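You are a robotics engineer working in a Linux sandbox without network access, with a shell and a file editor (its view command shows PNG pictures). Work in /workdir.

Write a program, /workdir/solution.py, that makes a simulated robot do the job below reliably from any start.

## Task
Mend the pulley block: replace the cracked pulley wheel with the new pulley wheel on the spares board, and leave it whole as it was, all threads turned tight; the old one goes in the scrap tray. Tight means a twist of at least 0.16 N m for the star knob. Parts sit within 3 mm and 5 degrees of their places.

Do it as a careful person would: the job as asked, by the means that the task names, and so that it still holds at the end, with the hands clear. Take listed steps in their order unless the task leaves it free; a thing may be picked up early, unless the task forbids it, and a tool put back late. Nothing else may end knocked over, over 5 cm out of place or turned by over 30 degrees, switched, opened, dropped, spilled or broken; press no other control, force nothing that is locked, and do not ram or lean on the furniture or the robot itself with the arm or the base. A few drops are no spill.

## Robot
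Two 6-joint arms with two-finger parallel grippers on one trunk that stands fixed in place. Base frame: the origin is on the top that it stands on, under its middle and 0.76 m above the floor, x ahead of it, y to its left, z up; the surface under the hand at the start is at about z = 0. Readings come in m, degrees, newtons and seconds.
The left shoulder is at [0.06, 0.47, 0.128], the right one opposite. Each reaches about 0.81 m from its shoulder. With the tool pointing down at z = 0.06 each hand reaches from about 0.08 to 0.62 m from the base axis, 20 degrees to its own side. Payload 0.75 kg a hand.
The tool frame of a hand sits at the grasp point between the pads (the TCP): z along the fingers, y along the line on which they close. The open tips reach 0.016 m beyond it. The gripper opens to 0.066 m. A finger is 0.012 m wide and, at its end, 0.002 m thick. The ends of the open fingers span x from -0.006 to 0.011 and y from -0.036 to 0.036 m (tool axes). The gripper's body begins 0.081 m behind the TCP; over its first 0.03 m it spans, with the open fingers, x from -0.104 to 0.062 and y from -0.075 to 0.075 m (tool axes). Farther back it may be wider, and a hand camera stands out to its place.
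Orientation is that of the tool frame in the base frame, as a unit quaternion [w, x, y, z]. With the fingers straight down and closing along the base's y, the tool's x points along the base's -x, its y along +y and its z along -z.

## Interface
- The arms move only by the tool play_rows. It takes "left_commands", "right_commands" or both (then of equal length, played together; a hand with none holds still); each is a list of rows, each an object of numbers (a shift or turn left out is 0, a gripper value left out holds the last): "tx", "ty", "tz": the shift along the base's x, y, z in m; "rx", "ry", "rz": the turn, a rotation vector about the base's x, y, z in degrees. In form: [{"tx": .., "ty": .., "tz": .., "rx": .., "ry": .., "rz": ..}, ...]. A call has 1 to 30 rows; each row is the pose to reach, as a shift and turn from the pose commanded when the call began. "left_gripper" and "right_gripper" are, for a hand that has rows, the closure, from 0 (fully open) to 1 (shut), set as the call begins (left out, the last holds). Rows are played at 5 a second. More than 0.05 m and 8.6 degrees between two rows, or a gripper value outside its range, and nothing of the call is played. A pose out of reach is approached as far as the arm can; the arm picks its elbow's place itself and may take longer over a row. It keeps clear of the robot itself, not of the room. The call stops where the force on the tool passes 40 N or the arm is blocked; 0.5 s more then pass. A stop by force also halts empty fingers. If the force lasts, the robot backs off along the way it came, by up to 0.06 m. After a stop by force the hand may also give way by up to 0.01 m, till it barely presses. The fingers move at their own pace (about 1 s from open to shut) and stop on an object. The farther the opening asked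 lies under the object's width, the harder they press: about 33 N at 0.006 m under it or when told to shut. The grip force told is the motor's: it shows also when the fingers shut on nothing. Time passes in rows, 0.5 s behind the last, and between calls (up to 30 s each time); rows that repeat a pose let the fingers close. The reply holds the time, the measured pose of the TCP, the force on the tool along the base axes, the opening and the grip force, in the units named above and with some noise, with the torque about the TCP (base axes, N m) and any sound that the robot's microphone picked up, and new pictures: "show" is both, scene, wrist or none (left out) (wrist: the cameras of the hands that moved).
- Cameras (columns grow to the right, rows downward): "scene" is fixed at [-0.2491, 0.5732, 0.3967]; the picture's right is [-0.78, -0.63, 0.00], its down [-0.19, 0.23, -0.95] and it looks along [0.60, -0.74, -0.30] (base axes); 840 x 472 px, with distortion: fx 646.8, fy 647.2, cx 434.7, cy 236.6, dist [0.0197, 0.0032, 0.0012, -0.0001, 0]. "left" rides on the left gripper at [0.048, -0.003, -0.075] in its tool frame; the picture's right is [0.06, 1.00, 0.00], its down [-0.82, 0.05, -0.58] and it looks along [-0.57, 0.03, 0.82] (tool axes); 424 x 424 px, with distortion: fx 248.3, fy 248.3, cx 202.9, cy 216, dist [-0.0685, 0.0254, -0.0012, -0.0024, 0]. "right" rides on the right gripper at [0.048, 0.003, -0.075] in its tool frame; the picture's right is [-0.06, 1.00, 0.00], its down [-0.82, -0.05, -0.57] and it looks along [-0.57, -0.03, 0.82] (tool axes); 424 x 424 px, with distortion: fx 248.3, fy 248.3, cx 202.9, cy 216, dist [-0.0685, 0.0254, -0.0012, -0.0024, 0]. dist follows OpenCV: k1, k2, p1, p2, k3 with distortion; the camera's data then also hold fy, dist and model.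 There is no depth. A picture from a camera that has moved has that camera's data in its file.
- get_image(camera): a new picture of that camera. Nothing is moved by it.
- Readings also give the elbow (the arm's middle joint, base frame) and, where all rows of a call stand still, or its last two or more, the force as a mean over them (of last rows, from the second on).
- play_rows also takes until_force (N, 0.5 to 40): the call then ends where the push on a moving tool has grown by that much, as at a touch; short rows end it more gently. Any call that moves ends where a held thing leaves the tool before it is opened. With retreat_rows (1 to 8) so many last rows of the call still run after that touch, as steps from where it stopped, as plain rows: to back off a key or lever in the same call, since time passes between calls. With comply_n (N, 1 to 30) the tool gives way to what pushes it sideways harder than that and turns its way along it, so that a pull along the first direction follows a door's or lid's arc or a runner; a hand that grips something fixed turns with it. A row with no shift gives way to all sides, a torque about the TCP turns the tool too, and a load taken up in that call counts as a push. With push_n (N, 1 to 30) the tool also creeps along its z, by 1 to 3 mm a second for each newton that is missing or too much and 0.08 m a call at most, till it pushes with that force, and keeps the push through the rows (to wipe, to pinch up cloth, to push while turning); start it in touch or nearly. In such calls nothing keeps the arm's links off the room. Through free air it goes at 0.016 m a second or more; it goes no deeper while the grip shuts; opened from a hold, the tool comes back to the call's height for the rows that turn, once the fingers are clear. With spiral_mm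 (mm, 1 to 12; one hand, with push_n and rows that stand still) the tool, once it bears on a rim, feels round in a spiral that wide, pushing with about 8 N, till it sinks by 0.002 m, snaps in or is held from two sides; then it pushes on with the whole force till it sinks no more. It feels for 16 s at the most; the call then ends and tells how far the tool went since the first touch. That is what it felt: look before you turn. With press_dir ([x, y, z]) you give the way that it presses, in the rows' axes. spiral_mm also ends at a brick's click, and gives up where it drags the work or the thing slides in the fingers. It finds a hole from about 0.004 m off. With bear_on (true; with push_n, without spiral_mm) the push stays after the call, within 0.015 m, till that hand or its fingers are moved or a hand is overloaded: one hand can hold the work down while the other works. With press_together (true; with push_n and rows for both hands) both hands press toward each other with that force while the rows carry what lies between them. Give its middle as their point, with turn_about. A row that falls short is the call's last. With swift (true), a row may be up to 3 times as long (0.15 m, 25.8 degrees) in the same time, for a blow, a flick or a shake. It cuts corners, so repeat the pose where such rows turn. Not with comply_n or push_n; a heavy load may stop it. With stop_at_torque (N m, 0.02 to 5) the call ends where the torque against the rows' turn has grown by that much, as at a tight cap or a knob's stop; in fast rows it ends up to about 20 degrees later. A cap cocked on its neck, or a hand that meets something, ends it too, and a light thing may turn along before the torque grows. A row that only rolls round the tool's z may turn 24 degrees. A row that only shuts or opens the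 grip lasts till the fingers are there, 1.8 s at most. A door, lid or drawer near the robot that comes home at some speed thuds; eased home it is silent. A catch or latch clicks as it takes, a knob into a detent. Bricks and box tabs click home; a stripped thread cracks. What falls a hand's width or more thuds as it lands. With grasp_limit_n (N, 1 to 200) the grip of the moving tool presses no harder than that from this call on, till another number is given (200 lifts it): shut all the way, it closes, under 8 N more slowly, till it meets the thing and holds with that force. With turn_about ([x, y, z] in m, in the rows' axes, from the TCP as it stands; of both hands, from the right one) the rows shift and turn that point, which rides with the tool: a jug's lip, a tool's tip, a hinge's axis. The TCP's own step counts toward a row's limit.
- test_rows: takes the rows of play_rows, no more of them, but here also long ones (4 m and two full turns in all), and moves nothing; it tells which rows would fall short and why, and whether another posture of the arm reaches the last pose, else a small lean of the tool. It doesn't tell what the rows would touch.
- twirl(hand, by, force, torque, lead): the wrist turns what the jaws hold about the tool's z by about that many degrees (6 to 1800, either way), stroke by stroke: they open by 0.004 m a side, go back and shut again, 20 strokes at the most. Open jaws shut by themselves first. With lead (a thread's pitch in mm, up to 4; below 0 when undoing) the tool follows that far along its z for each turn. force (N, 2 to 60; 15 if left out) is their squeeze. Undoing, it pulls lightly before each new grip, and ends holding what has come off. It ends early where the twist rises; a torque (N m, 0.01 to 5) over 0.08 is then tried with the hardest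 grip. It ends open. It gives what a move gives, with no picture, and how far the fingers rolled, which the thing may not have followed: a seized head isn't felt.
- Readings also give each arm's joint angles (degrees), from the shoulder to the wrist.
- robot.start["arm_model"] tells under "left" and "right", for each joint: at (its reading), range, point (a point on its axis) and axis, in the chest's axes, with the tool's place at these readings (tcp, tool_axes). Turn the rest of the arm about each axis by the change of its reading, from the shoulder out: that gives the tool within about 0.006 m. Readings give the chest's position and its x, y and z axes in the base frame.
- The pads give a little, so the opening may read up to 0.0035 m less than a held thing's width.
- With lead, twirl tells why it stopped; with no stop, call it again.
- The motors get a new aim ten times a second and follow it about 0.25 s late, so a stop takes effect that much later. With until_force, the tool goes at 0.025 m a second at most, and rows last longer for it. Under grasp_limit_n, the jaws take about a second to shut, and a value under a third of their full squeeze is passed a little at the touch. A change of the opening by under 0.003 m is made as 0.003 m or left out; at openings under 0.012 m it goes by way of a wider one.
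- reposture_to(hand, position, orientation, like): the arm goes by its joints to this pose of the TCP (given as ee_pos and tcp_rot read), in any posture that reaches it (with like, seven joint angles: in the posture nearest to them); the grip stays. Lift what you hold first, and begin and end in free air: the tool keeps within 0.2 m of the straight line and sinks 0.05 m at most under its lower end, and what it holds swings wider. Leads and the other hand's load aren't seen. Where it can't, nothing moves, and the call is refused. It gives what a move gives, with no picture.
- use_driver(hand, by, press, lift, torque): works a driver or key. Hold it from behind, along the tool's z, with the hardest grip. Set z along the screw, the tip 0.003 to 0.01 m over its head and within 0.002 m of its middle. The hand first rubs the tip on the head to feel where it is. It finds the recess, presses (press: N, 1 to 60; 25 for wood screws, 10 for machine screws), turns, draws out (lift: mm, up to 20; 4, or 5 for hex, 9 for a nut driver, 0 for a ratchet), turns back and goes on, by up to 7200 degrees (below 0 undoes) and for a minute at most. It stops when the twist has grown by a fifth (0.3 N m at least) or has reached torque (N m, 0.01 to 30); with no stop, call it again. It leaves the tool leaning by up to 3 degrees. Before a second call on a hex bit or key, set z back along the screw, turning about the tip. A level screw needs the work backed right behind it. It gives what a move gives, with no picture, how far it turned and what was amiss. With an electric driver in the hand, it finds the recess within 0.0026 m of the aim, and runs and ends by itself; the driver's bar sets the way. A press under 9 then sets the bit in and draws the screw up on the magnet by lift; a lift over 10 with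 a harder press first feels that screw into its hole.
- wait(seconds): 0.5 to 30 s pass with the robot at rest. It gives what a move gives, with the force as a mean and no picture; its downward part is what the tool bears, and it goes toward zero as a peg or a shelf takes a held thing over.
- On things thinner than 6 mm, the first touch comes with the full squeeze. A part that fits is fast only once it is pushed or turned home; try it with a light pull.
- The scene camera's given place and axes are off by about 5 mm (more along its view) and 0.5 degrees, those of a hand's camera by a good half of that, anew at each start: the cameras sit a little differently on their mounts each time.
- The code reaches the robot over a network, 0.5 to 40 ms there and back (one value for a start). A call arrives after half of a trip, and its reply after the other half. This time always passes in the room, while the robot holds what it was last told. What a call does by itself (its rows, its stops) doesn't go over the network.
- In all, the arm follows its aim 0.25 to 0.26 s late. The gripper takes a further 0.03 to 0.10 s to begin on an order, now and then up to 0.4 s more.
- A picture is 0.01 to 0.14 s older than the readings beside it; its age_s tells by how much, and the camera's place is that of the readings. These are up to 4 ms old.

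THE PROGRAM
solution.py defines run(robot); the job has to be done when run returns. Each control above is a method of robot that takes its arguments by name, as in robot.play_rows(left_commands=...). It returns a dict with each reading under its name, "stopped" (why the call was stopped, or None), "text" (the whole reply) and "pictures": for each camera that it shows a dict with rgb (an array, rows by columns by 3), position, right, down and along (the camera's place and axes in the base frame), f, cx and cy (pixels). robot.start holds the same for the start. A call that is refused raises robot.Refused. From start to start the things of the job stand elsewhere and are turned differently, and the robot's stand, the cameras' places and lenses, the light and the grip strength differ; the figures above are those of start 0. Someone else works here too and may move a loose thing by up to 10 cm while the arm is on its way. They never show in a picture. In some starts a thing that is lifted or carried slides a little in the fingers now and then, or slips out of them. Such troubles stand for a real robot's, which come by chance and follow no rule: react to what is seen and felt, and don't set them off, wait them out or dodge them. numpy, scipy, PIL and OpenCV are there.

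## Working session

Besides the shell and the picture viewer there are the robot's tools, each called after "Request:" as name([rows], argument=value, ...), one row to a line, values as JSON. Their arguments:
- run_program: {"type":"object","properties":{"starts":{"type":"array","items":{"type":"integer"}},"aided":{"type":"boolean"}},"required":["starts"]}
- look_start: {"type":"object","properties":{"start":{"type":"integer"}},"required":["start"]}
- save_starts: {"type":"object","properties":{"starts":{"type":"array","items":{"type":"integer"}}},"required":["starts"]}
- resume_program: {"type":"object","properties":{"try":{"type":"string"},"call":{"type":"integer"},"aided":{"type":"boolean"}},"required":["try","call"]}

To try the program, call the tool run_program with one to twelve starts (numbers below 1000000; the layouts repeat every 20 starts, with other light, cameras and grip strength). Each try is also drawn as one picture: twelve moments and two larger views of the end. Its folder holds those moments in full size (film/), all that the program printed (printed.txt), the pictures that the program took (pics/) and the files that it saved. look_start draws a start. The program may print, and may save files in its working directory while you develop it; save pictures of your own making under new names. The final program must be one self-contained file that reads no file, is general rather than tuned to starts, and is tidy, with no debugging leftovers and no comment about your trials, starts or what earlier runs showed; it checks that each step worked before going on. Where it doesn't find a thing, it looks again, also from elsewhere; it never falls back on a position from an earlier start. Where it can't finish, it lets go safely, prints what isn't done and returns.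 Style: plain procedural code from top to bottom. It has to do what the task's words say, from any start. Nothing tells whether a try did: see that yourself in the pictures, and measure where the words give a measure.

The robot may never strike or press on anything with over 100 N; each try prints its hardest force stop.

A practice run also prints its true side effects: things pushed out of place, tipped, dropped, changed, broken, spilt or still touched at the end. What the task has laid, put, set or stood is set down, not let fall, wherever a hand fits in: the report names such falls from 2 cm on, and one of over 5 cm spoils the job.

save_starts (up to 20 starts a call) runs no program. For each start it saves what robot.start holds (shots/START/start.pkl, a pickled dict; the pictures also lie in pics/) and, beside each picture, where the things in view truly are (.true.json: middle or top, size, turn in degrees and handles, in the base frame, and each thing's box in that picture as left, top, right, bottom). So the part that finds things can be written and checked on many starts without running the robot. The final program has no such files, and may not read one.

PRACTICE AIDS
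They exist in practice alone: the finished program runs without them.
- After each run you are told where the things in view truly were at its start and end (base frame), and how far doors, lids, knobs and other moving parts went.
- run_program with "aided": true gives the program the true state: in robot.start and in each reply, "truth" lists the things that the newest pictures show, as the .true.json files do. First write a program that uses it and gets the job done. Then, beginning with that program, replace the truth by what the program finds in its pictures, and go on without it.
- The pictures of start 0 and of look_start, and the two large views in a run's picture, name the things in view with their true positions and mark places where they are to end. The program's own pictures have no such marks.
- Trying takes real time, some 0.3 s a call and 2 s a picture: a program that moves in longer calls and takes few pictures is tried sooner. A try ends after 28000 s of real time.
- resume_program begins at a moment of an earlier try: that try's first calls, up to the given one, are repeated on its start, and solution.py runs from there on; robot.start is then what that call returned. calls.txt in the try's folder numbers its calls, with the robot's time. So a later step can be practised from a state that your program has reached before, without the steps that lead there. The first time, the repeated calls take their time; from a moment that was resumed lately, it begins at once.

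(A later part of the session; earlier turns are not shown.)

```bash
cd /workdir && cat src/g_handle.py src/h_knob.py
```

```text
# ---------------------------------------------------------------- taking and putting

MISSES = np.array([[0, 0], [0, 0], [0, 0], [1, 0], [-1, 0], [0, 1], [0, -1]]) * 1.2 * MM  # aims at a stud, try by try


def grasp_pose(part, at, head, lean=0.0):
    """The hand's pose with the part between the pads and the fingertips just over what it lies on."""
    rot = pointing_down(head, lean)
    middle = apply(at, part.kind.height / 2 * UP)
    tips = max(at[2, 3], 0) + (0.002 if part.kind.height > 0.01 else 0.001) + 0.005 * abs(rot[2, 0])
    depth = (middle[2] - tips) / -rot[2, 2]
    return pose(rot, middle - rot @ [part.kind.pad, 0, TIP - depth])


def finger_room(part, at, head):
    """How far the open fingers stay from other things round a part that lies at that pose."""
    fingers = [[0, side * (part.kind.width / 2 + 0.006), 0] for side in (1, -1)]
    return clearance(apply(upright(at[:3, 3], head), fingers), part).min()


def square_to(kind, at, head):
    """The heading nearest to the given one at which the pads meet a part's sides."""
    return head + wrapped(bearing(at) - head, kind.period) if kind.period else head


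def choose_grasp(part, head, lean):
    """The heading and lean nearest to the wanted ones that the arm reaches, with room for the fingers."""
    at, stride = place_of(part), part.kind.period or 30
    heads = [square_to(part.kind, at, head) + k * stride for k in (0, 1, -1, 2, -2, 3, -3) if abs(k * stride) <= 180]
    for lean in (lean, 0, 10, 20, 30):
        poses = [(head, grasp_pose(part, at, head, lean)) for head in heads]
        fit = [head for head, grasp in poses if reachable(grasp) and reachable(at_height(grasp, CARRY))]
        if fit:
            return max(fit, key=lambda head: part.fitted or min(0.015, finger_room(part, at, head))), lean
    raise Trouble("the %s lies out of reach" % part.kind.name)


def on_block(at):
    return (np.abs(apply(inv(S.block), at[:3, 3])[:2]) < BASE_HALF).all()


def grips(part):
    return -0.0055 < opening() - part.kind.width < 0.003


def hold(part, at):
    """Notes that the part, which was at that pose, is now in the hand."""
    facing_hand = heading(-hand()[:3, 0]) - bearing(at)
    at = at @ pose(yaw(facing_hand - (wrapped(facing_hand, part.kind.period) if part.kind.period else 0)))
    part.hold = inv(hand()) @ at
    part.hold[1, 3] = -(part.hold[:3, :3] @ (part.kind.height / 2 * UP))[1]
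    S.held, part.fitted, part.at = part, False, at


def check_hold(part):
    """Measures how the part sits in the fingers. Returns the picture."""
    pic = look()
    at = find(part, pic, hand() @ part.hold, 0.008, 6, least=0.6)
    if at is not None:
        part.hold = inv(hand()) @ at
    return pic


def wiggle_to(z):
    """Presses or pulls toward a height, circling a little wherever the part catches on the stud."""
    way = np.sign(z - hand()[2, 3])
    for radius in (0, 0.0012, 0.0022):
        if radius:
            middle = at_height(aimed(), hand()[2, 3])
            offsets = list(ring(radius, 0, count=6)) * 2 + [np.zeros(3)]
            move(*[shifted(middle, side + way * 0.0005 * (k - 3) * UP) for k, side in enumerate(offsets)], free=False)
        creep(z)
        if hand()[2, 3] < z + 0.003 if way < 0 else not held_back() and hand()[2, 3] > z - 0.008:
            return True
    return False


def try_to_take(part, head, lean):
    kind = part.kind
    at = place_of(part)
    target = grasp_pose(part, at, head, lean)
    over = shifted(target, (kind.height + 0.003) * UP)
    grip(kind.width + (0.007 if part.fitted and kind is WASHER else 0.015))
    travel(at_height(over, max(over[2, 3] + 0.004, STUD_TOP + TIP + 0.004 if on_block(at) else 0)))
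    measure_drag()
    pic = look()
    if part.fitted:
        if not track_block(pic, 1):
            return False
        at = place_of(part)
    else:
        at = find(part, pic, at, 0.01)
        if at is None:
            return False
        part.at = at
    target = grasp_pose(part, at, square_to(kind, at, head), lean)
    settle(shifted(target, (kind.height + 0.003) * UP))
    if creep(target[2, 3], 0.002) < kind.height / 2:
        grip(0)
        if grips(part):
            clear = STUD_TOP + 0.012 - at[2, 3] if on_block(at) else 0.016
            hold(part, at)
            if wiggle_to(hand()[2, 3] + clear):
                return True
            raise Trouble("the %s is stuck" % kind.name)
        grip(kind.width + 0.014)
    creep(over[2, 3], 0.004)
    return False


def drag_clear(part):
    """Draws a part that lies too close to something into the open, with the shut fingertips on its top."""
    at = part.at
    way = max(ring(0.035, 0, count=12), key=lambda way: finger_room(part, shifted(at, way), bearing(at)))
    top = apply(at, [0 if part.kind.half else 0.01, 0, part.kind.height])
    rot = pointing_down(bearing(S.block) + wrapped(bearing(at) - bearing(S.block), 180))
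    target = pose(rot, top - rot @ [0.004, 0, TIP])
    grip(0)
    travel(shifted(target, 0.012 * UP))
    creep(target[2, 3] - 0.003)
    move(at_height(shifted(target, way), part.kind.height + TIP - 0.004), step=0.002, free=False)
    creep(aimed()[2, 3] + 0.025, 0.004)
    part.at = upright(at[:3, 3] * [1, 1, 0] + way, bearing(at))


def take(part, head=None, lean=0.0):
    """Takes a part off its stud or from where it lies."""
    for attempt in range(7):
        if part.fitted:
            sight_block()
        else:
            locate(part)
        wanted = (bearing(S.block) if head is None else head) + (0, 0, 35, -35, 0, 70, -70)[attempt]
        way = choose_grasp(part, wanted, lean)
        if not on_block(place_of(part)) and finger_room(part, part.at, way[0]) < 0.004 and attempt % 3 < 2:
            drag_clear(part)
        elif try_to_take(part, *way):
            return doubt_lag(0.3)
    raise Trouble("the %s could not be gripped" % part.kind.name)


def let_go(part):
    part.at, S.held = hand() @ part.hold, None
    grip(opening() + 0.009)
    creep(hand()[2, 3] + part.kind.height + 0.004, 0.004)
    doubt_lag(0.3)


def lower(part, target, floor):
    """Lowers a held part onto a surface at that height and lets go, unless it meets something higher."""
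    tips = [[x, side * (opening() / 2 + 0.002), TIP] for x in (-0.001, 0.009) for side in (1, -1)]
    lowest = np.r_[apply(target @ part.hold, part.kind.body), apply(target, tips)][:, 2].min()
    z = target[2, 3] + floor - lowest
    travel(at_height(target, z + 0.014))
    if creep(z, 0.002) > 0.006:
        creep(z + 0.03, 0.004)
        return False
    let_go(part)
    return True


def park(part):
    """Sets the held part down on the bench."""
    for _ in range(3):
        spot = free_spot(part)
        travel(at_height(spot @ inv(part.hold), 0.06))
        check_hold(part)
        if lower(part, spot @ inv(part.hold), 0):
            part.at = upright(part.at[:3, 3] * [1, 1, 0], bearing(part.at))
            return locate(part)
        S.room = np.minimum(S.room, from_axis(CELLS, spot, part.kind.half)).astype(np.float32)
    raise Trouble("the %s could not be set down" % part.kind.name)


def held_squarely(part):
    x, _, z = part.hold[:3, 3]
    on_pad = abs(x - part.kind.pad) < (0.0012 if part.kind is KNOB else 0.004)
    deep = -0.005 < z - TIP < min(0.007, part.kind.height - 0.0035)
    askew = 3 if part.kind is KNOB else 15 if part.kind is NEW_WHEEL else 7
    return tilt(part.hold) > 180 - askew and on_pad and deep


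def take_squarely(part, head=None, lean=0.0):
    """Takes a part, and takes it anew from the flat bench if it sits askew in the fingers."""
    take(part, head, lean)
    for _ in range(3):
        check_hold(part)
        if held_squarely(part):
            return
        park(part)
        take(part)


def take_anew(part):
    park(part)
    sight_block()
    take_squarely(part)


def line_up(part, head, attempt):
    """Brings the held part over its stud, as the pictures show both. Returns the hand's pose just over the tip."""
    def over_stud(height):
        spot = apply(S.block, np.r_[part.seat[:2, 3] + MISSES[attempt], STUD_TOP + height])
        return upright(spot, bearing(S.block) + head) @ inv(part.hold)

    if attempt == 2:
        take_anew(part)
    for round_ in range(3):
        travel(over_stud(0.012))
        pic = check_hold(part)
        if round_ < 2 and not held_squarely(part):
            take_anew(part)
        elif track_block(pic, 1) or round_:
            break
        else:
            sight_block()
    return over_stud(0.004)


def fit_on(part):
    """Slides the held part down its stud, or the plate down both, and lets go of it on its seat."""
    seat = part.seat[2, 3]
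    stages = [foot for foot in (STUD_TOP - 0.006, STUD_SHOULDER - 0.006) if foot > seat]
    for attempt in range(len(MISSES)):
        target = line_up(part, 0, attempt)
        settle(target)
        lead = target[2, 3] - STUD_TOP - 0.004
        if all(wiggle_to(foot + lead) for foot in stages):
            wiggle_to(seat - 0.0012 + lead)
            check_hold(part)
            if (hand() @ part.hold)[2, 3] < seat + 0.003:
                let_go(part)
                part.fitted, part.at = True, None
                return
        wiggle_to(target[2, 3] + 0.006)
    raise Trouble("the %s did not go onto its stud" % part.kind.name)


def over_tray(tray, height, lean):
    """The hand's pose over the tray's nearer half."""
    head = outward(tray.at[:3, 3])
    return pose(pointing_down(head, lean), tray.at[:3, 3] * [1, 1, 0] - 0.015 * yaw(head)[:, 0] + height * UP)


def lean_for(tray):
    return next((lean for lean in range(0, 45, 5) if reachable(over_tray(tray, CARRY, lean))), 45)


def in_tray(part, tray):
    return np.abs(apply(inv(tray.at), part.at[:3, 3])[:2]).max() < 0.045


def scrap(part, tray):
    """Lays the held wheel in the tray."""
    for attempt in range(4):
        travel(over_tray(tray, CARRY, lean_for(tray)))
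        at = find(tray, check_hold(part), tray.at, 0.02)
        if at is not None:
            tray.at = at
        elif attempt % 2 == 0:
            locate(tray)
            continue
        target = over_tray(tray, 0.03, lean_for(tray))
        target = shifted(target, (target[:3, 3] - (target @ part.hold)[:3, 3]) * [1, 1, 0])
        if lower(part, target, TRAY_FLOOR):
            part.at = pose(None, part.at[:3, 3] * [1, 1, 0] + TRAY_FLOOR * UP)
            return
    raise Trouble("the cracked wheel could not be set down in the tray")


# ---------------------------------------------------------------- the knobs

ROLL = 150  # each stroke rolls the wrist from this angle on one side to the same on the other
TIGHT = 0.25  # twist to which a knob is tightened, N m


def grip_knob(knob, roll):
    """Grips a knob that is on its thread by two lobes, with the wrist rolled to about that angle."""
    for attempt in range(4):
        at = place_of(knob)
        grip(KNOB.width + 0.016)
        if norm(gap(shifted(at, TIP * UP), aimed())[:3]) > 0.008:
            travel(grasp_pose(knob, shifted(at, 0.03 * UP), outward(at[:3, 3]) - roll))
            measure_drag()
        else:
            spin(S.goal[5] - roll, rate=23)
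        seen = find(knob, look(), at, 0.007, 30)
        if seen is not None:
            S.block = shifted(S.block, (seen[:3, 3] - at[:3, 3]) * [1, 1, 0])
            higher = np.clip(seen[2, 3] - at[2, 3], -MM, MM)
            knob.seat = upright(knob.seat[:3, 3] + higher * UP, bearing(seen) - bearing(S.block))
            head = square_to(KNOB, seen, outward(seen[:3, 3]) - roll + 15 * np.sign(roll))
            settle(grasp_pose(knob, place_of(knob), head), 0.6 * MM)
            grip(0)
            if grips(knob):
                return
            grip(KNOB.width + 0.016)
        travel(at_height(aimed(), CARRY + 0.01))
        sight_block()
    raise Trouble("the star knob could not be gripped")


def turn_knob(knob, degrees, rate, **options):
    """Turns the gripped knob anticlockwise and follows its thread. Returns how far it went."""
    before = S.q[5]
    spin(degrees, PITCH * degrees / 360, rate, free=False, **options)
    done = before - S.q[5]
    knob.seat = shifted(knob.seat, PITCH * done / 360 * UP) @ pose(yaw(done))
    return done


def comes_off():
    """Pulls lightly at the gripped knob, and eases off again if the thread holds it."""
    start, z = aimed()[2, 3], hand()[2, 3]
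    for pull in (0.004, 0.006, 0.008, 0.01, 0.013):
        creep(z + pull, 0.002)
        if held_back():
            break
        if hand()[2, 3] > z + 0.0035:
            return True
    creep(start, 0.002)
    return False


def unscrew(knob):
    """Turns a knob off its stud and keeps it in the hand."""
    sight_block()
    for stroke in range(16):
        grip_knob(knob, ROLL)
        if stroke == 0:
            turn_knob(knob, 30, 5)
        turn_knob(knob, S.goal[5] + ROLL, 20)
        at = inv(hand()) @ place_of(knob)
        if knob.seat[2, 3] > STUD_TOP - 0.004 and comes_off():
            hold(knob, hand() @ at)
            creep(hand()[2, 3] + 0.012, 0.003)
            return doubt_lag(0.3)
    raise Trouble("the star knob did not come off")


def start_thread(knob):
    """Sets the held knob on the stud's tip and turns it until the thread holds it."""
    for attempt in range(len(MISSES)):
        stud = apply(S.block, knob.seat[:3, 3])
        target = line_up(knob, outward(stud) + ROLL + 15 - bearing(S.block), attempt)
        measure_drag()
        settle(target, 0.4 * MM)
        lead = target[2, 3] - STUD_TOP - 0.004
        creep(lead + STUD_TOP - 0.003, 0.001)
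        spin(S.goal[5] - ROLL - 15, -PITCH, 10, free=False, stop_at_torque=0.15)
        if S.stopped:
            spin(S.goal[5] + ROLL + 15, PITCH, 10, free=False)
        at = inv(S.block) @ hand() @ knob.hold
        if not comes_off():
            knob.seat = upright(np.r_[knob.seat[:2, 3], at[2, 3]], bearing(at))
            knob.fitted, knob.at, S.held = True, None, None
            return
        creep(target[2, 3] + 0.008, 0.003)
    raise Trouble("the star knob did not find its thread")


def twist_felt():
    return float(S.reply["right_moment"] @ -hand()[:3, 2])


def screw_home(knob):
    """Turns a knob that is on its thread down to the washer and tightens it."""
    idle = []
    for _ in range(14):
        grip_knob(knob, -ROLL)
        near = knob.seat[2, 3] < KNOB_FOOT + 0.003
        turn_knob(knob, S.goal[5] - ROLL, 7 if near else 15, stop_at_torque=0.12)
        if not S.stopped:
            idle.append(twist_felt())
            continue
        enough, count = TIGHT + np.median(idle or [0.08]), 0
        while S.goal[5] < ROLL + 15:
            turn_knob(knob, 0 if count else -1.5, 3)
            count = count + 1 if twist_felt() > enough else 0
            if count == 3:
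                return
    raise Trouble("the star knob did not get tight")
```

```bash
cd /workdir && cat src/z_run.py my/dev.py my/full.py my/inject.py my/e21.py; cat my/sum.sh; cat my/show.py; cat my/off.py
```

```text
# ---------------------------------------------------------------- the job

def get_ready(robot):
    """Finds everything. Returns the parts above the cracked wheel from the top down, both wheels and the tray."""
    start_up(robot)
    clear_left_arm()
    find_block()
    measure_friction()
    pics = survey_block()
    learn_bench_colour(pics)
    side = cracked_side(pics)
    seats = [(KNOB, side, KNOB_FOOT), (KNOB, -side, KNOB_FOOT), (WASHER, side, 0.058), (WASHER, -side, 0.058),
             (PLATE, 0, 0.05), (SPACER, side, 0.041), (OLD_WHEEL, side, 0.021),
             (SPACER, -side, 0.041), (NEW_WHEEL, -side, 0.021), (SPACER, side, BASE_TOP), (SPACER, -side, BASE_TOP)]
    *stack, old = [new_thing(kind, pose(None, [x, 0, z])) for kind, x, z in seats][:7]
    tray = new_thing(TRAY, None, shifted(S.block, [0, 0.23, 0]))
    tray.at = search(tray, tray.at[:3, 3])
    pics.append(look_at(np.array([0.14, min(S.block[1, 3] - 0.08, -0.18), 0]), 90, 0.25))
    new = new_thing(NEW_WHEEL, old.seat, shifted(S.block, [0.03, -0.27, 0]))
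    new.at = search(new, new.at[:3, 3])
    map_bench(pics + S.pics)
    plate = stack[4]
    plate.at = free_spot(plate)  # the longest part has the first choice of room
    return stack, old, new, tray


def take_off(part):
    if part.kind is KNOB and part.fitted:
        unscrew(part)
    else:
        take(part)
    park(part)


def throw_out(wheel, tray):
    """Lays the cracked wheel in the tray, unless it is seen to lie there."""
    for _ in range(4):
        locate(tray)
        if not wheel.fitted:
            locate(wheel)
            if in_tray(wheel, tray):
                return
        take(wheel, bearing(S.block) if wheel.fitted else outward(wheel.at[:3, 3]), lean_for(tray))
        scrap(wheel, tray)
    raise Trouble("the cracked wheel did not get into the tray")


def put_on(part):
    sight_block()
    if part.kind is NEW_WHEEL:
        take_squarely(part, heading(S.block[:3, 3] - place_of(part)[:3, 3]), -10)
    else:
        take_squarely(part)
    fit_on(part)


def screw_on(knob):
    """Screws a knob tight, and begins anew if it has stopped above its washer."""
    for _ in range(3):
        if knob.fitted:
            unscrew(knob)
        else:
            sight_block()
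            take_squarely(knob)
        start_thread(knob)
        screw_home(knob)
        release()
        if knob.seat[2, 3] < KNOB_FOOT + 0.003:
            return
    raise Trouble("the star knob does not go down to its washer")


def release():
    """Opens the fingers and lifts the hand clear of the block."""
    grip(max(opening() + 0.012, KNOB.width + 0.016))
    travel(at_height(aimed(), max(aimed()[2, 3], CARRY + 0.01)))


def among_studs():
    """Whether the fingertips are down among the block's studs."""
    return on_block(hand()) and hand()[2, 3] < STUD_TOP + TIP


def put_down_blindly(part):
    """Lowers whatever the fingers hold over a free spot until it bears, and opens them."""
    part.at = free_spot(part)
    travel(pose(pointing_down(bearing(part.at)), part.at[:3, 3] + CARRY * UP))
    for z in np.linspace(CARRY - 0.01, TIP + 0.002, 11):
        if creep(z, 0.003) > 0.005:
            break
    grip(JAW)


def find_dropped(part):
    """Finds a part that has left the pads, wherever it has come to lie."""
    part.at, S.held = hand() @ part.hold, None
    if not among_studs():
        grip(0)
        if opening() > 0.004:
            put_down_blindly(part)
    release()
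    part.at = search(part, part.at[:3, 3], np.arange(0, 0.08, 0.012))
    seen = inv(S.block) @ part.at
    off = seen[:3, 3] - part.seat[:3, 3]
    if part.kind is KNOB and norm(off[:2]) < 0.004 and seen[2, 3] > KNOB_FOOT - 0.004:
        part.fitted, part.at, part.seat = True, None, upright(part.seat[:3, 3] + off[2] * UP, bearing(seen))
    elif part.kind is not KNOB and norm(off[:2]) < 0.01 and abs(off[2]) < 0.004:
        part.fitted, part.at = True, None


def insist(step, part, *more):
    """Does a step, and does it anew if the part slips from the fingers on the way."""
    for _ in range(5):
        try:
            return step(part, *more)
        except Slipped:
            find_dropped(part)
    raise Trouble("the %s keeps slipping" % part.kind.name)


def plan(stack, old, new, tray):
    """The steps in their order. The last one makes sure that the cracked wheel still lies in the tray."""
    down = [(take_off, part) for part in stack]
    up = [(screw_on if part.kind is KNOB else put_on, part) for part in [new] + stack[::-1]]
    return down + [(throw_out, old, tray)] + up + [(throw_out, old, tray)]


def leave():
    """Sets down what the hand still holds, unless that sits on a stud, and goes clear."""
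    part, S.held = S.held, None
    if part and not among_studs():
        put_down_blindly(part)
    release()
    travel(pose(pointing_down(40), [0.3, -0.25, 0.24]))


def run(robot):
    steps = []
    try:
        steps = plan(*get_ready(robot))
        while steps:
            insist(*steps[0])
            steps.pop(0)
        print("The pulley block is mended, and the cracked wheel lies in the scrap tray.")
    except (Trouble, robot.Refused) as trouble:
        undone = ["%s the %s" % (step.__name__.replace("_", " "), part.kind.name) for step, part, *_ in steps]
        print("Stopped: %s. Not done: %s." % (trouble, ", ".join(undone) or "the whole job"))
    try:
        leave()
    except (Trouble, robot.Refused) as trouble:
        print("The hand could not go clear: %s." % trouble)


# dev helpers, appended after the program's source
import pickle, glob, time, os, copy, functools, traceback
np.set_printoptions(precision=2,suppress=True,linewidth=200)
KINDS={k.name:k for k in (KNOB,WASHER,SPACER,PLATE,OLD_WHEEL,NEW_WHEEL,TRAY,BASE)}
class Rec:
    def __init__(s,robot): s.r=robot;s.start=robot.start;s.Refused=robot.Refused;s.log=[];s.n=0
    def __getattr__(s,name):
        f=getattr(s.r,name)
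        def g(**k):
            r=f(**k);s.n+=1;s.log.append((s.n,name,k,r))
            if r.get('stopped'): print(' '*DEPTH[0],s.n,'STOPPED',r['stopped'])
            for l in r['text'].split('\n'):
                if l and not l.startswith(('left_','right_','chest','time','right joints','left joints','truth','stops so','stopped')): print(' '*DEPTH[0],s.n,'TEXT',l[:150])
            return r
        return g
def truth(name,r=None):
    t=(r or S.reply).get('truth',[]);t=t['things'] if isinstance(t,dict) else t
    return [(x['centre'],x['yaw'],x['tilt']) for x in t if x['name']==name]
def checkpoint(tag):
    d={k:v for k,v in vars(S).items() if k not in ('robot','pics')};d['calls']=S.robot.n
    pickle.dump(d,open('ck_%s.pkl'%tag,'wb'))
def restore(robot,path):
    d=pickle.load(open('/workdir/runs/'+path,'rb'));robot.n=d.pop('calls');vars(S).update(d);S.robot=robot;S.pics=[]
    for t in S.things: t.kind=KINDS[t.kind.name]
def state():
    h=inv(S.block)@hand() if S.block is not None else hand();r=S.reply
    return 'hand %s h%.0f z%s q7 %.0f gap %.1f F%s M%s'%(np.round(h[:3,3]*1000,1),heading(-h[:3,0]),np.round(np.degrees(h[:2,2]),1),S.q[5],1000*opening(),r['right_ft_force'],r['right_moment'])
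def st(tag=''): print(S.robot.n,tag,state())
def extra():
    print('   >>',[l for l in S.reply['text'].split('\n') if not l.startswith(('left','right_','chest','time','right joints'))])
def short(v):
    if isinstance(v,np.ndarray) and v.shape==(4,4): return '<%s y%.0f t%.1f>'%(np.round(v[:3,3]*1000,1),bearing(v),tilt(v))
    if isinstance(v,types.SimpleNamespace):
        if hasattr(v,'kind'): return v.kind.name
        if hasattr(v,'share'): return 'fit(%d %.2f %s)'%(v.good,v.share,short(v.at))
        return getattr(v,'name','ns')
    if isinstance(v,dict): return 'pic'
    if isinstance(v,(float,np.floating)): return '%.4g'%v
    if isinstance(v,(list,tuple)): return '[..]'
    return str(v)
DEPTH=[0];TRUE={'star knob':'star knob','washer':'nylon washer','spacer':'brass spacer','cover plate':'cover plate','cracked wheel':'cracked pulley wheel','new wheel':'pulley wheel','scrap tray':'scrap tray'}
def trace(name,enter=False,after=None):
    f=globals()[name]
    def g(*a,**k):
        text='%s(%s)'%(name,', '.join(map(short,a)))
        if enter: print(' '*DEPTH[0]+'%d > %s'%(S.robot.n if hasattr(S,'robot') else 0,text))
        if enter=='ck' and hasattr(S,'robot'): checkpoint('%d'%S.robot.n)
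        DEPTH[0]+=1
        try: r=f(*a,**k)
        finally: DEPTH[0]-=1
        if not enter or after: print(' '*DEPTH[0]+'%d %s -> %s %s'%(S.robot.n,name if enter else text,short(r),after(r,*a) if after else ''))
        return r
    g.__name__=name;globals()[name]=g
SAID=['']
_print=print
def print(*a,**k):
    if a and str(a[0]).startswith(('Stopped:','The pulley block is','The hand could')): SAID[0]+=a[0]
    _print(*a,**k)
FITS=[];OUT=['done']
_refine=refine
def refine(*a):
    f=_refine(*a);FITS.append(f);return f
def after_find(r,thing,*a):
    fs=[f for f in FITS if r is not None and f.at is r] or sorted(FITS,key=lambda f:-f.good)[:1];del FITS[:]
    out=' '.join('%d %.2f'%(f.good,f.share) for f in fs)
    t=truth(TRUE[thing.kind.name])
    if t and r is not None:
        c=apply(r,[0,0,thing.kind.height/2]);b=min(t,key=lambda x:norm(c-x[0]));out+=' true-est %s yaw %s tilt %s'%(np.round((b[0]-c)*1000,1),b[1],b[2])
    return out
def after_block(r,*a):
    t=truth('pulley bracket');return short(S.block)+(' true %s'%(t[0],) if t else '')
def setup_trace():
    for n in ('take_off','throw_out','put_on','screw_on','find_dropped'): trace(n,'ck')
    for n in ('screw_home','take','park','fit_on','unscrew','start_thread','scrap','search','locate','try_to_take','sight_block','line_up','grip_knob','lower','drag_clear','take_anew','put_down_blindly'): trace(n,True)
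    trace('find',after=after_find);trace('track_block',after=after_block)
    trace('survey_block',after=lambda r:'%d views cal %s fingers %s lag %s '%(len(S.views),S.cal,S.finger_view is not None,S.lag)+after_block(r))
    trace('check_hold',after=lambda r,p:short(p.hold))
    for n in ('creep','grip','settle','turn_knob','comes_off'): trace(n,after=lambda *a:state())
    trace('release',after=lambda r:' '.join('%.1f'%(1000*t.seat[2,3]) for t in S.things[:2]));trace('choose_grasp',after=lambda r,*a:'%.0f %.0f'%r);trace('free_spot');trace('cracked_side')
real_run=run
def run(robot):
    robot=Rec(robot);setup_trace();t=time.time()
    try: experiment(robot)
    except Exception as e: print(traceback.format_exc()[-1200:]);OUT[0]=repr(e)
    finally:
        pickle.dump((robot.start,robot.log),open('log.pkl','wb'));print(' '*3000+'\n'+OUT[0],SAID[0][:150]);print('calls',robot.n,'real %.0f'%(time.time()-t),'sim',S.reply['time_s'])
def experiment(robot): real_run(robot)

# opens the fingers in mid-carry, to practise finding a dropped part
import random
def inject(wanted):
    """wanted(part) -> None or share of the call's rows to play before the drop"""
    plain=Rec.__getattr__
    def get(s,name):
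        g=plain(s,name)
        if name!='play_rows': return g
        def h(**k):
            rows=k.get('right_commands')
            if getattr(S,'held',None) and rows and TRAVEL[0] and len(rows)>4:
                z=[hand()[2,3]+r.get('tz',0) for r in rows]
                ok=[i for i in range(2,len(rows)) if 0.085<z[i]<0.14]
                if ok and wanted(S.held):
                    i=RNG.choice(ok);g(**dict(k,right_commands=rows[:i]))
                    rest=[{a:rows[j][a]-rows[i-1][a] for a in rows[j]} for j in range(i,min(len(rows),i+2))]
                    g(right_commands=rest,right_gripper=max(0,1-(opening()+.008)/JAW))
                    r=g(right_commands=[{}]*3,right_gripper=1,show='both')
                    print('INJECTED',s.n,S.held.kind.name,short(inv(S.block)@true_pose(read_joints(r))),truth(TRUE[S.held.kind.name],r))
                    return dict(r,stopped='injected')
            return g(**k)
        return h
    Rec.__getattr__=get
TRAVEL=[0];RNG=random.Random(1)
_travel=travel
def travel(*a,**k):
    TRAVEL[0]+=1
    try: return _travel(*a,**k)
    finally: TRAVEL[0]-=1

def experiment(robot):
    RNG.seed(str(robot.start['left_ee_pos']));seen={}
    def wanted(part):
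        key=(id(part),STEP[0])
        if key not in seen: seen[key]=RNG.random()<0.45
        if seen[key] and RNG.random()<0.7: seen[key]=False;return True
    inject(wanted)
    real_run(robot)
STEP=[0]
_insist=insist
def insist(*a):
    STEP[0]+=1;return _insist(*a)
#!/bin/sh
# sum.sh RUN : unusual events of each start
for d in /workdir/runs/$1_start*; do echo "== $(basename $d) $(tail -2 $d/printed.txt | tr '\n' ' ' | cut -c1-110)"; grep -v '^ *$' $d/printed.txt | awk '$1>45' | grep -E 'STOPPED|TEXT|find_dropped|> search|drag_clear|take_anew|blindly|-> None [0-9]|track_block.*False|line_up.*, [1-9]\)|park\(new' | grep -v 'torque grew' | sed 's/^ *//' | cut -c1-${2:-130} | head -${3:-14}; done
import sys,pickle,cv2,numpy as np
# show.py RUN cols crop(x0,y0,x1,y1|full) scale call...
st,log=pickle.load(open('runs/'+sys.argv[1]+'/log.pkl','rb'))
cols=int(sys.argv[2]);c=[0,0,424,424] if sys.argv[3]=='full' else list(map(int,sys.argv[3].split(',')));sc=float(sys.argv[4])
P={n:r['pictures']['right']['rgb'] for n,_,_,r in log if 'right' in r.get('pictures',{})}
ns=[]
for a in sys.argv[5:]:
    if '-' in a: lo,hi=map(int,a.split('-'));ns+=[n for n in P if lo<=n<=hi]
    else: ns.append(min(P,key=lambda n:abs(n-int(a))))
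ims=[]
for n in ns:
    im=cv2.resize(P[n][c[1]:c[3],c[0]:c[2],::-1],None,fx=sc,fy=sc,interpolation=cv2.INTER_CUBIC if sc>1 else cv2.INTER_AREA).copy();cv2.putText(im,str(n),(4,16),0,.55,(0,255,255),1);ims.append(im)
while len(ims)%cols: ims.append(ims[0]*0)
cv2.imwrite('my/z.png',np.vstack([np.hstack(ims[i:i+cols]) for i in range(0,len(ims),cols)]))
import glob,pickle,sys,time
for f in sorted(glob.glob('/workdir/src/[a-z]_*.py')): exec(open(f).read())
np.set_printoptions(precision=2,suppress=True,linewidth=200)
KINDS={k.name:k for k in (KNOB,WASHER,SPACER,PLATE,OLD_WHEEL,NEW_WHEEL,TRAY,BASE)}
def load(run,ck=None):
    st,log=pickle.load(open('/workdir/runs/'+run+'/log.pkl','rb'))
    f='/workdir/runs/'+run+'/ck_%s.pkl'%ck if ck else sorted(glob.glob('/workdir/runs/'+run+'/ck_*.pkl'))[0]
    vars(S).update(pickle.load(open(f,'rb')))
    for t in getattr(S,'things',[]): t.kind=KINDS[t.kind.name]
    P={n:dict(r['pictures']['right'],q=read_joints(r),opening=r['right_finger_gap'],reply=r) for n,_,_,r in log if 'right' in r.get('pictures',{})}
    return P,log
class Replay:
    def __init__(s,st,log): s.start=st;s.log=log;s.n=0;s.Refused=KeyError
    def __getattr__(s,name):
        def g(**k):
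            s.n+=1;return s.log[s.n-1][3]
        return g
def replay_start(run):
    st,log=pickle.load(open('/workdir/runs/'+run+'/log.pkl','rb'))
    start_up(Replay(st,log));clear_left_arm();find_block();measure_friction();pics=survey_block();learn_bench_colour(pics)
    P={n:dict(r['pictures']['right'],q=read_joints(r),opening=r['right_finger_gap'],reply=r) for n,_,_,r in log if 'right' in r.get('pictures',{})}
    return P,log
def truth(name,r):
    t=r.get('truth',[]);t=t['things'] if isinstance(t,dict) else t
    return [(x['centre'],x['yaw'],x['tilt']) for x in t if x['name']==name]
def crop(pic,mid,half=60,sc=3,pts=(),pts2=(),text=''):
    x,y=int(mid[0])-half,int(mid[1])-half
    im=cv2.warpAffine(pic['rgb'][...,::-1].copy(),np.array([[sc,0,-x*sc],[0,sc,-y*sc]],float),(int(2*half*sc),int(2*half*sc)),flags=cv2.INTER_CUBIC)
    for P,c in ((pts,(0,255,0)),(pts2,(255,0,255))):
        for p in P: cv2.circle(im,(int(round((p[0]-x)*sc)),int(round((p[1]-y)*sc))),1,c,-1)
    cv2.putText(im,text,(3,14),0,.45,(0,255,255),1)
    return im
def outline_px(kind,pic,at):
    seen=inv(camera_of(pic))@at;return project(pic,apply(seen,facing(kind.outline,inv(seen)[:3,3])))
def tile(kind,pic,at,text='',size=300,gamma=1):
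    px=outline_px(kind,pic,at);h=min(200,max(24,np.ptp(px,axis=0).max()*.62))
    if gamma!=1: pic=dict(pic,rgb=((pic['rgb']/255)**gamma*255).astype('u1'))
    return cv2.resize(crop(pic,px.mean(0),int(h),size/2/int(h),px,text=text),(size,size))
def sheet(ims,cols,name='/workdir/my/z.png'):
    ims=list(ims)
    while len(ims)%cols: ims.append(ims[0]*0)
    cv2.imwrite(name,np.vstack([np.hstack(ims[i:i+cols]) for i in range(0,len(ims),cols)]))
```

```bash
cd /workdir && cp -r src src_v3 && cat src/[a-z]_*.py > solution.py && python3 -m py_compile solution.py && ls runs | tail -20
```

```text
015_start9
016_start8
017_start16
017_start17
017_start18
017_start19
017_start2
017_start3
017_start32
017_start4
017_start5
017_start8
018_start20
018_start21
018_start24
018_start26
018_start27
018_start29
018_start33
018_start38
```

Request:
run_program(starts=[100,101,102])

```text
start 100: the program ran to its end; ended at 1391 s after 663 calls; force stops 0; side effects: none; picture: runs/019_start100/film.png
truly, at the start (base frame, m): pulley bracket middle [0.221, -0.063, 0.038], turned -81.0 degrees; pulley wheel middle [0.212, -0.014, 0.031], turned -81.0 degrees; nylon washer middle [0.212, -0.014, 0.062], turned -81.0 degrees; pulley wheel middle [0.275, -0.379, 0.019], turned -87.0 degrees; nylon washer middle [0.229, -0.113, 0.062], turned -81.0 degrees; cover plate middle [0.221, -0.063, 0.054], turned -81.0 degrees; star knob middle [0.212, -0.014, 0.079], turned -81.0 degrees; star knob middle [0.229, -0.113, 0.079], turned -81.0 degrees; cracked pulley wheel middle [0.229, -0.113, 0.031], turned -81.0 degrees; scrap top [0.291, 0.169, 0.004], turned -89.0 degrees; table box left latch middle [0.337, -0.477, 0.119], turned to 148.0 degrees (shut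 0.0, open 150.0); scrap tray middle [0.291, 0.169, 0.016], turned -89.0 degrees; spares board middle [0.297, -0.343, 0.011], turned -96.0 degrees; pulley block leaflet middle [0.564, -0.145, 0.133], turned -96.0 degrees; storage box middle [0.34, -0.65, 0.08], turned -89.0 degrees; tee shirt middle [0.536, 0.41, 0.022], its own corners (two of the hem, then the upper outer ends) [[0.791, 0.296, 0.003], [0.791, 0.458, 0.009], [0.446, 0.505, 0.035], [0.435, 0.303, 0.046]], the middle of its top edge [0.315, 0.414, 0.008], 34% lying open
truly, at the end (base frame, m): pulley bracket middle [0.213, -0.069, 0.038], turned -80.0 degrees; pulley wheel middle [0.205, -0.02, 0.031], turned -80.0 degrees; nylon washer middle [0.205, -0.02, 0.062], turned -80.0 degrees; pulley wheel middle [0.221, -0.118, 0.031], turned -84.0 degrees; nylon washer middle [0.221, -0.118, 0.062], turned -80.0 degrees; cover plate middle [0.213, -0.069, 0.054], turned -80.0 degrees; star knob middle [0.205, -0.02, 0.079], turned 146.0 degrees; star knob middle [0.222, -0.119, 0.079], turned 141.0 degrees; cracked pulley wheel middle [0.285, 0.156, 0.014], turned -109.0 degrees; scrap top [0.291, 0.169, 0.004], turned -89.0 degrees; spares board middle [0.297, -0.343, 0.011], turned -96.0 degrees; table box left latch middle [0.337, -0.477, 0.119], turned to 148.0 degrees (shut 0.0, open 150.0); pulley block leaflet middle [0.564, -0.145, 0.133], turned -96.0 degrees; tee shirt middle [0.536, 0.41, 0.022], its own corners (two of the hem, then the upper outer ends) [[0.791, 0.296, 0.003], [0.791, 0.458, 0.009], [0.446, 0.505, 0.035], [0.435, 0.303, 0.046]], the middle of its top edge [0.315, 0.414, 0.008], 34% lying open; scrap tray middle [0.291, 0.169, 0.016], turned -89.0 degrees; shorts middle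 [0.539, 0.609, 0.01], its own corners (two of the hem, then the upper outer ends) [[0.277, 0.706, 0.002], [0.327, 0.475, 0.002], [0.792, 0.538, 0.014], [0.737, 0.736, 0.002]], the middle of its top edge [0.772, 0.619, 0.006], 49% lying open
truly, parts that move: table box left latch turns from 0 (shut) to 150 (open) degrees: 148 at the start, 148 to 148 on the way, 148 at the end
The pulley block is mended, and the cracked wheel lies in the scrap tray.

start 101: the program ran to its end; ended at 1329 s after 625 calls; force stops 0; side effects: none; picture: runs/019_start101/film.png
truly, at the start (base frame, m): pulley bracket middle [0.23, -0.156, 0.038], turned -111.0 degrees; pulley wheel middle [0.248, -0.109, 0.031], turned -111.0 degrees; nylon washer middle [0.248, -0.109, 0.062], turned -111.0 degrees; pulley wheel middle [0.268, -0.458, 0.019], turned -143.0 degrees; nylon washer middle [0.212, -0.203, 0.062], turned -111.0 degrees; cover plate middle [0.23, -0.156, 0.054], turned -111.0 degrees; star knob middle [0.248, -0.109, 0.079], turned -111.0 degrees; star knob middle [0.212, -0.203, 0.079], turned -111.0 degrees; cracked pulley wheel middle [0.212, -0.203, 0.031], turned -111.0 degrees; scrap top [0.265, 0.069, 0.004], turned -100.0 degrees; table box left latch middle [0.337, -0.577, 0.119], turned to 148.0 degrees (shut 0.0, open 150.0); spares board middle [0.309, -0.442, 0.011], turned -89.0 degrees; pulley block leaflet middle [0.501, -0.302, 0.133], turned -92.0 degrees; sports vest middle [0.52, 0.607, 0.037], its own corners (two of the hem, then the upper outer ends) [[0.314, 0.647, 0.002], [0.743, 0.584, 0.009], [0.614, 0.615, 0.041], [0.388, 0.648, 0.04]], the middle of its top edge [0.496, 0.621, 0.072], 30% lying open;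 shorts middle [0.539, 0.509, 0.01], its own corners (two of the hem, then the upper outer ends) [[0.277, 0.606, 0.002], [0.327, 0.375, 0.002], [0.792, 0.438, 0.014], [0.737, 0.636, 0.002]], the middle of its top edge [0.772, 0.519, 0.006], 49% lying open; tee shirt middle [0.536, 0.31, 0.022], its own corners (two of the hem, then the upper outer ends) [[0.791, 0.196, 0.003], [0.791, 0.358, 0.009], [0.446, 0.405, 0.035], [0.435, 0.203, 0.046]], the middle of its top edge [0.315, 0.314, 0.008], 34% lying open
truly, at the end (base frame, m): pulley bracket middle [0.223, -0.166, 0.038], turned -111.0 degrees; pulley wheel middle [0.242, -0.119, 0.031], turned -111.0 degrees; nylon washer middle [0.242, -0.119, 0.062], turned -90.0 degrees; pulley wheel middle [0.206, -0.212, 0.031], turned -172.0 degrees; nylon washer middle [0.206, -0.212, 0.062], turned -111.0 degrees; cover plate middle [0.223, -0.165, 0.054], turned -111.0 degrees; star knob middle [0.242, -0.119, 0.079], turned 145.0 degrees; star knob middle [0.205, -0.212, 0.079], turned 142.0 degrees; cracked pulley wheel middle [0.255, 0.056, 0.014], turned -110.0 degrees; scrap top [0.265, 0.069, 0.004], turned -100.0 degrees; pulley block leaflet middle [0.501, -0.302, 0.133], turned -92.0 degrees; spares board middle [0.309, -0.442, 0.011], turned -89.0 degrees; sports vest middle [0.52, 0.607, 0.037], its own corners (two of the hem, then the upper outer ends) [[0.314, 0.647, 0.002], [0.743, 0.584, 0.009], [0.614, 0.615, 0.041], [0.388, 0.648, 0.04]], the middle of its top edge [0.496, 0.621, 0.072], 30% lying open; shorts middle [0.539, 0.509, 0.01], its own corners (two of the hem, then the upper outer ends) [[0.277, 0.606, 0.002], [0.327, 0.375, 0.002], [0.792, 0.438, 0.014], [0.737, 0.636, 0.002]], the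 middle of its top edge [0.772, 0.519, 0.006], 49% lying open; tee shirt middle [0.536, 0.31, 0.022], its own corners (two of the hem, then the upper outer ends) [[0.791, 0.196, 0.003], [0.791, 0.358, 0.009], [0.446, 0.405, 0.035], [0.435, 0.203, 0.046]], the middle of its top edge [0.315, 0.314, 0.008], 34% lying open; table box left latch middle [0.337, -0.577, 0.119], turned to 148.0 degrees (shut 0.0, open 150.0)
truly, parts that move: table box left latch turns from 0 (shut) to 150 (open) degrees: 148 at the start, 148 to 148 on the way, 148 at the end
The pulley block is mended, and the cracked wheel lies in the scrap tray.

start 102: the program ran to its end; ended at 1378 s after 655 calls; force stops 0; side effects: none; picture: runs/019_start102/film.png
truly, at the start (base frame, m): pulley bracket middle [0.19, -0.08, 0.038], turned -93.0 degrees; pulley wheel middle [0.193, -0.03, 0.031], turned -93.0 degrees; nylon washer middle [0.193, -0.03, 0.062], turned -93.0 degrees; pulley wheel middle [0.3, -0.331, 0.018], turned 107.0 degrees; nylon washer middle [0.188, -0.129, 0.062], turned -93.0 degrees; cover plate middle [0.19, -0.08, 0.054], turned -93.0 degrees; star knob middle [0.193, -0.03, 0.079], turned -93.0 degrees; star knob middle [0.188, -0.129, 0.079], turned -93.0 degrees; cracked pulley wheel middle [0.188, -0.129, 0.031], turned -93.0 degrees; scrap top [0.2, 0.132, 0.004], turned -101.0 degrees; pulley block leaflet middle [0.506, -0.012, 0.133], turned -110.0 degrees; scrap tray middle [0.2, 0.132, 0.016], turned -101.0 degrees; spares board middle [0.319, -0.392, 0.011], turned -75.0 degrees; table box left latch middle [0.287, -0.527, 0.119], turned to 148.0 degrees (shut 0.0, open 150.0); tee shirt middle [0.486, 0.36, 0.022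], its own corners (two of the hem, then the upper outer ends) [[0.741, 0.246, 0.003], [0.74, 0.409, 0.009], [0.396, 0.455, 0.035], [0.385, 0.253, 0.046]], the middle of its top edge [0.265, 0.364, 0.008], 34% lying open
truly, at the end (base frame, m): pulley bracket middle [0.185, -0.086, 0.038], turned -92.0 degrees; pulley wheel middle [0.187, -0.036, 0.031], turned -92.0 degrees; nylon washer middle [0.187, -0.036, 0.062], turned -92.0 degrees; pulley wheel middle [0.183, -0.136, 0.031], turned 82.0 degrees; nylon washer middle [0.182, -0.135, 0.062], turned -92.0 degrees; cover plate middle [0.184, -0.086, 0.054], turned -92.0 degrees; star knob middle [0.187, -0.036, 0.079], turned 151.0 degrees; star knob middle [0.183, -0.136, 0.079], turned 150.0 degrees; cracked pulley wheel middle [0.194, 0.119, 0.014], turned -104.0 degrees; scrap top [0.2, 0.132, 0.004], turned -101.0 degrees; spares board middle [0.319, -0.392, 0.011], turned -75.0 degrees; table box left latch middle [0.287, -0.527, 0.119], turned to 148.0 degrees (shut 0.0, open 150.0); tee shirt middle [0.486, 0.36, 0.022], its own corners (two of the hem, then the upper outer ends) [[0.741, 0.246, 0.003], [0.74, 0.409, 0.009], [0.396, 0.455, 0.035], [0.385, 0.253, 0.046]], the middle of its top edge [0.265, 0.364, 0.008], 34% lying open; pulley block leaflet middle [0.506, -0.012, 0.133], turned -110.0 degrees; shorts middle [0.489, 0.559, 0.01], its own corners (two of the hem, then the upper outer ends) [[0.227, 0.656, 0.002], [0.277, 0.425, 0.002], [0.742, 0.488, 0.014], [0.687, 0.686, 0.002]], the middle of its top edge [0.722, 0.57, 0.006], 49% lying open; sports vest middle [0.47, 0.657, 0.037], its own corners (two of the hem, then the upper outer ends) [[0.264, 0.697, 0.002], [0.693, 0.634, 0.009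], [0.563, 0.665, 0.041], [0.338, 0.698, 0.04]], the middle of its top edge [0.446, 0.671, 0.072], 30% lying open
truly, parts that move: table box left latch turns from 0 (shut) to 150 (open) degrees: 148 at the start, 148 to 148 on the way, 148 at the end
The pulley block is mended, and the cracked wheel lies in the scrap tray.
```

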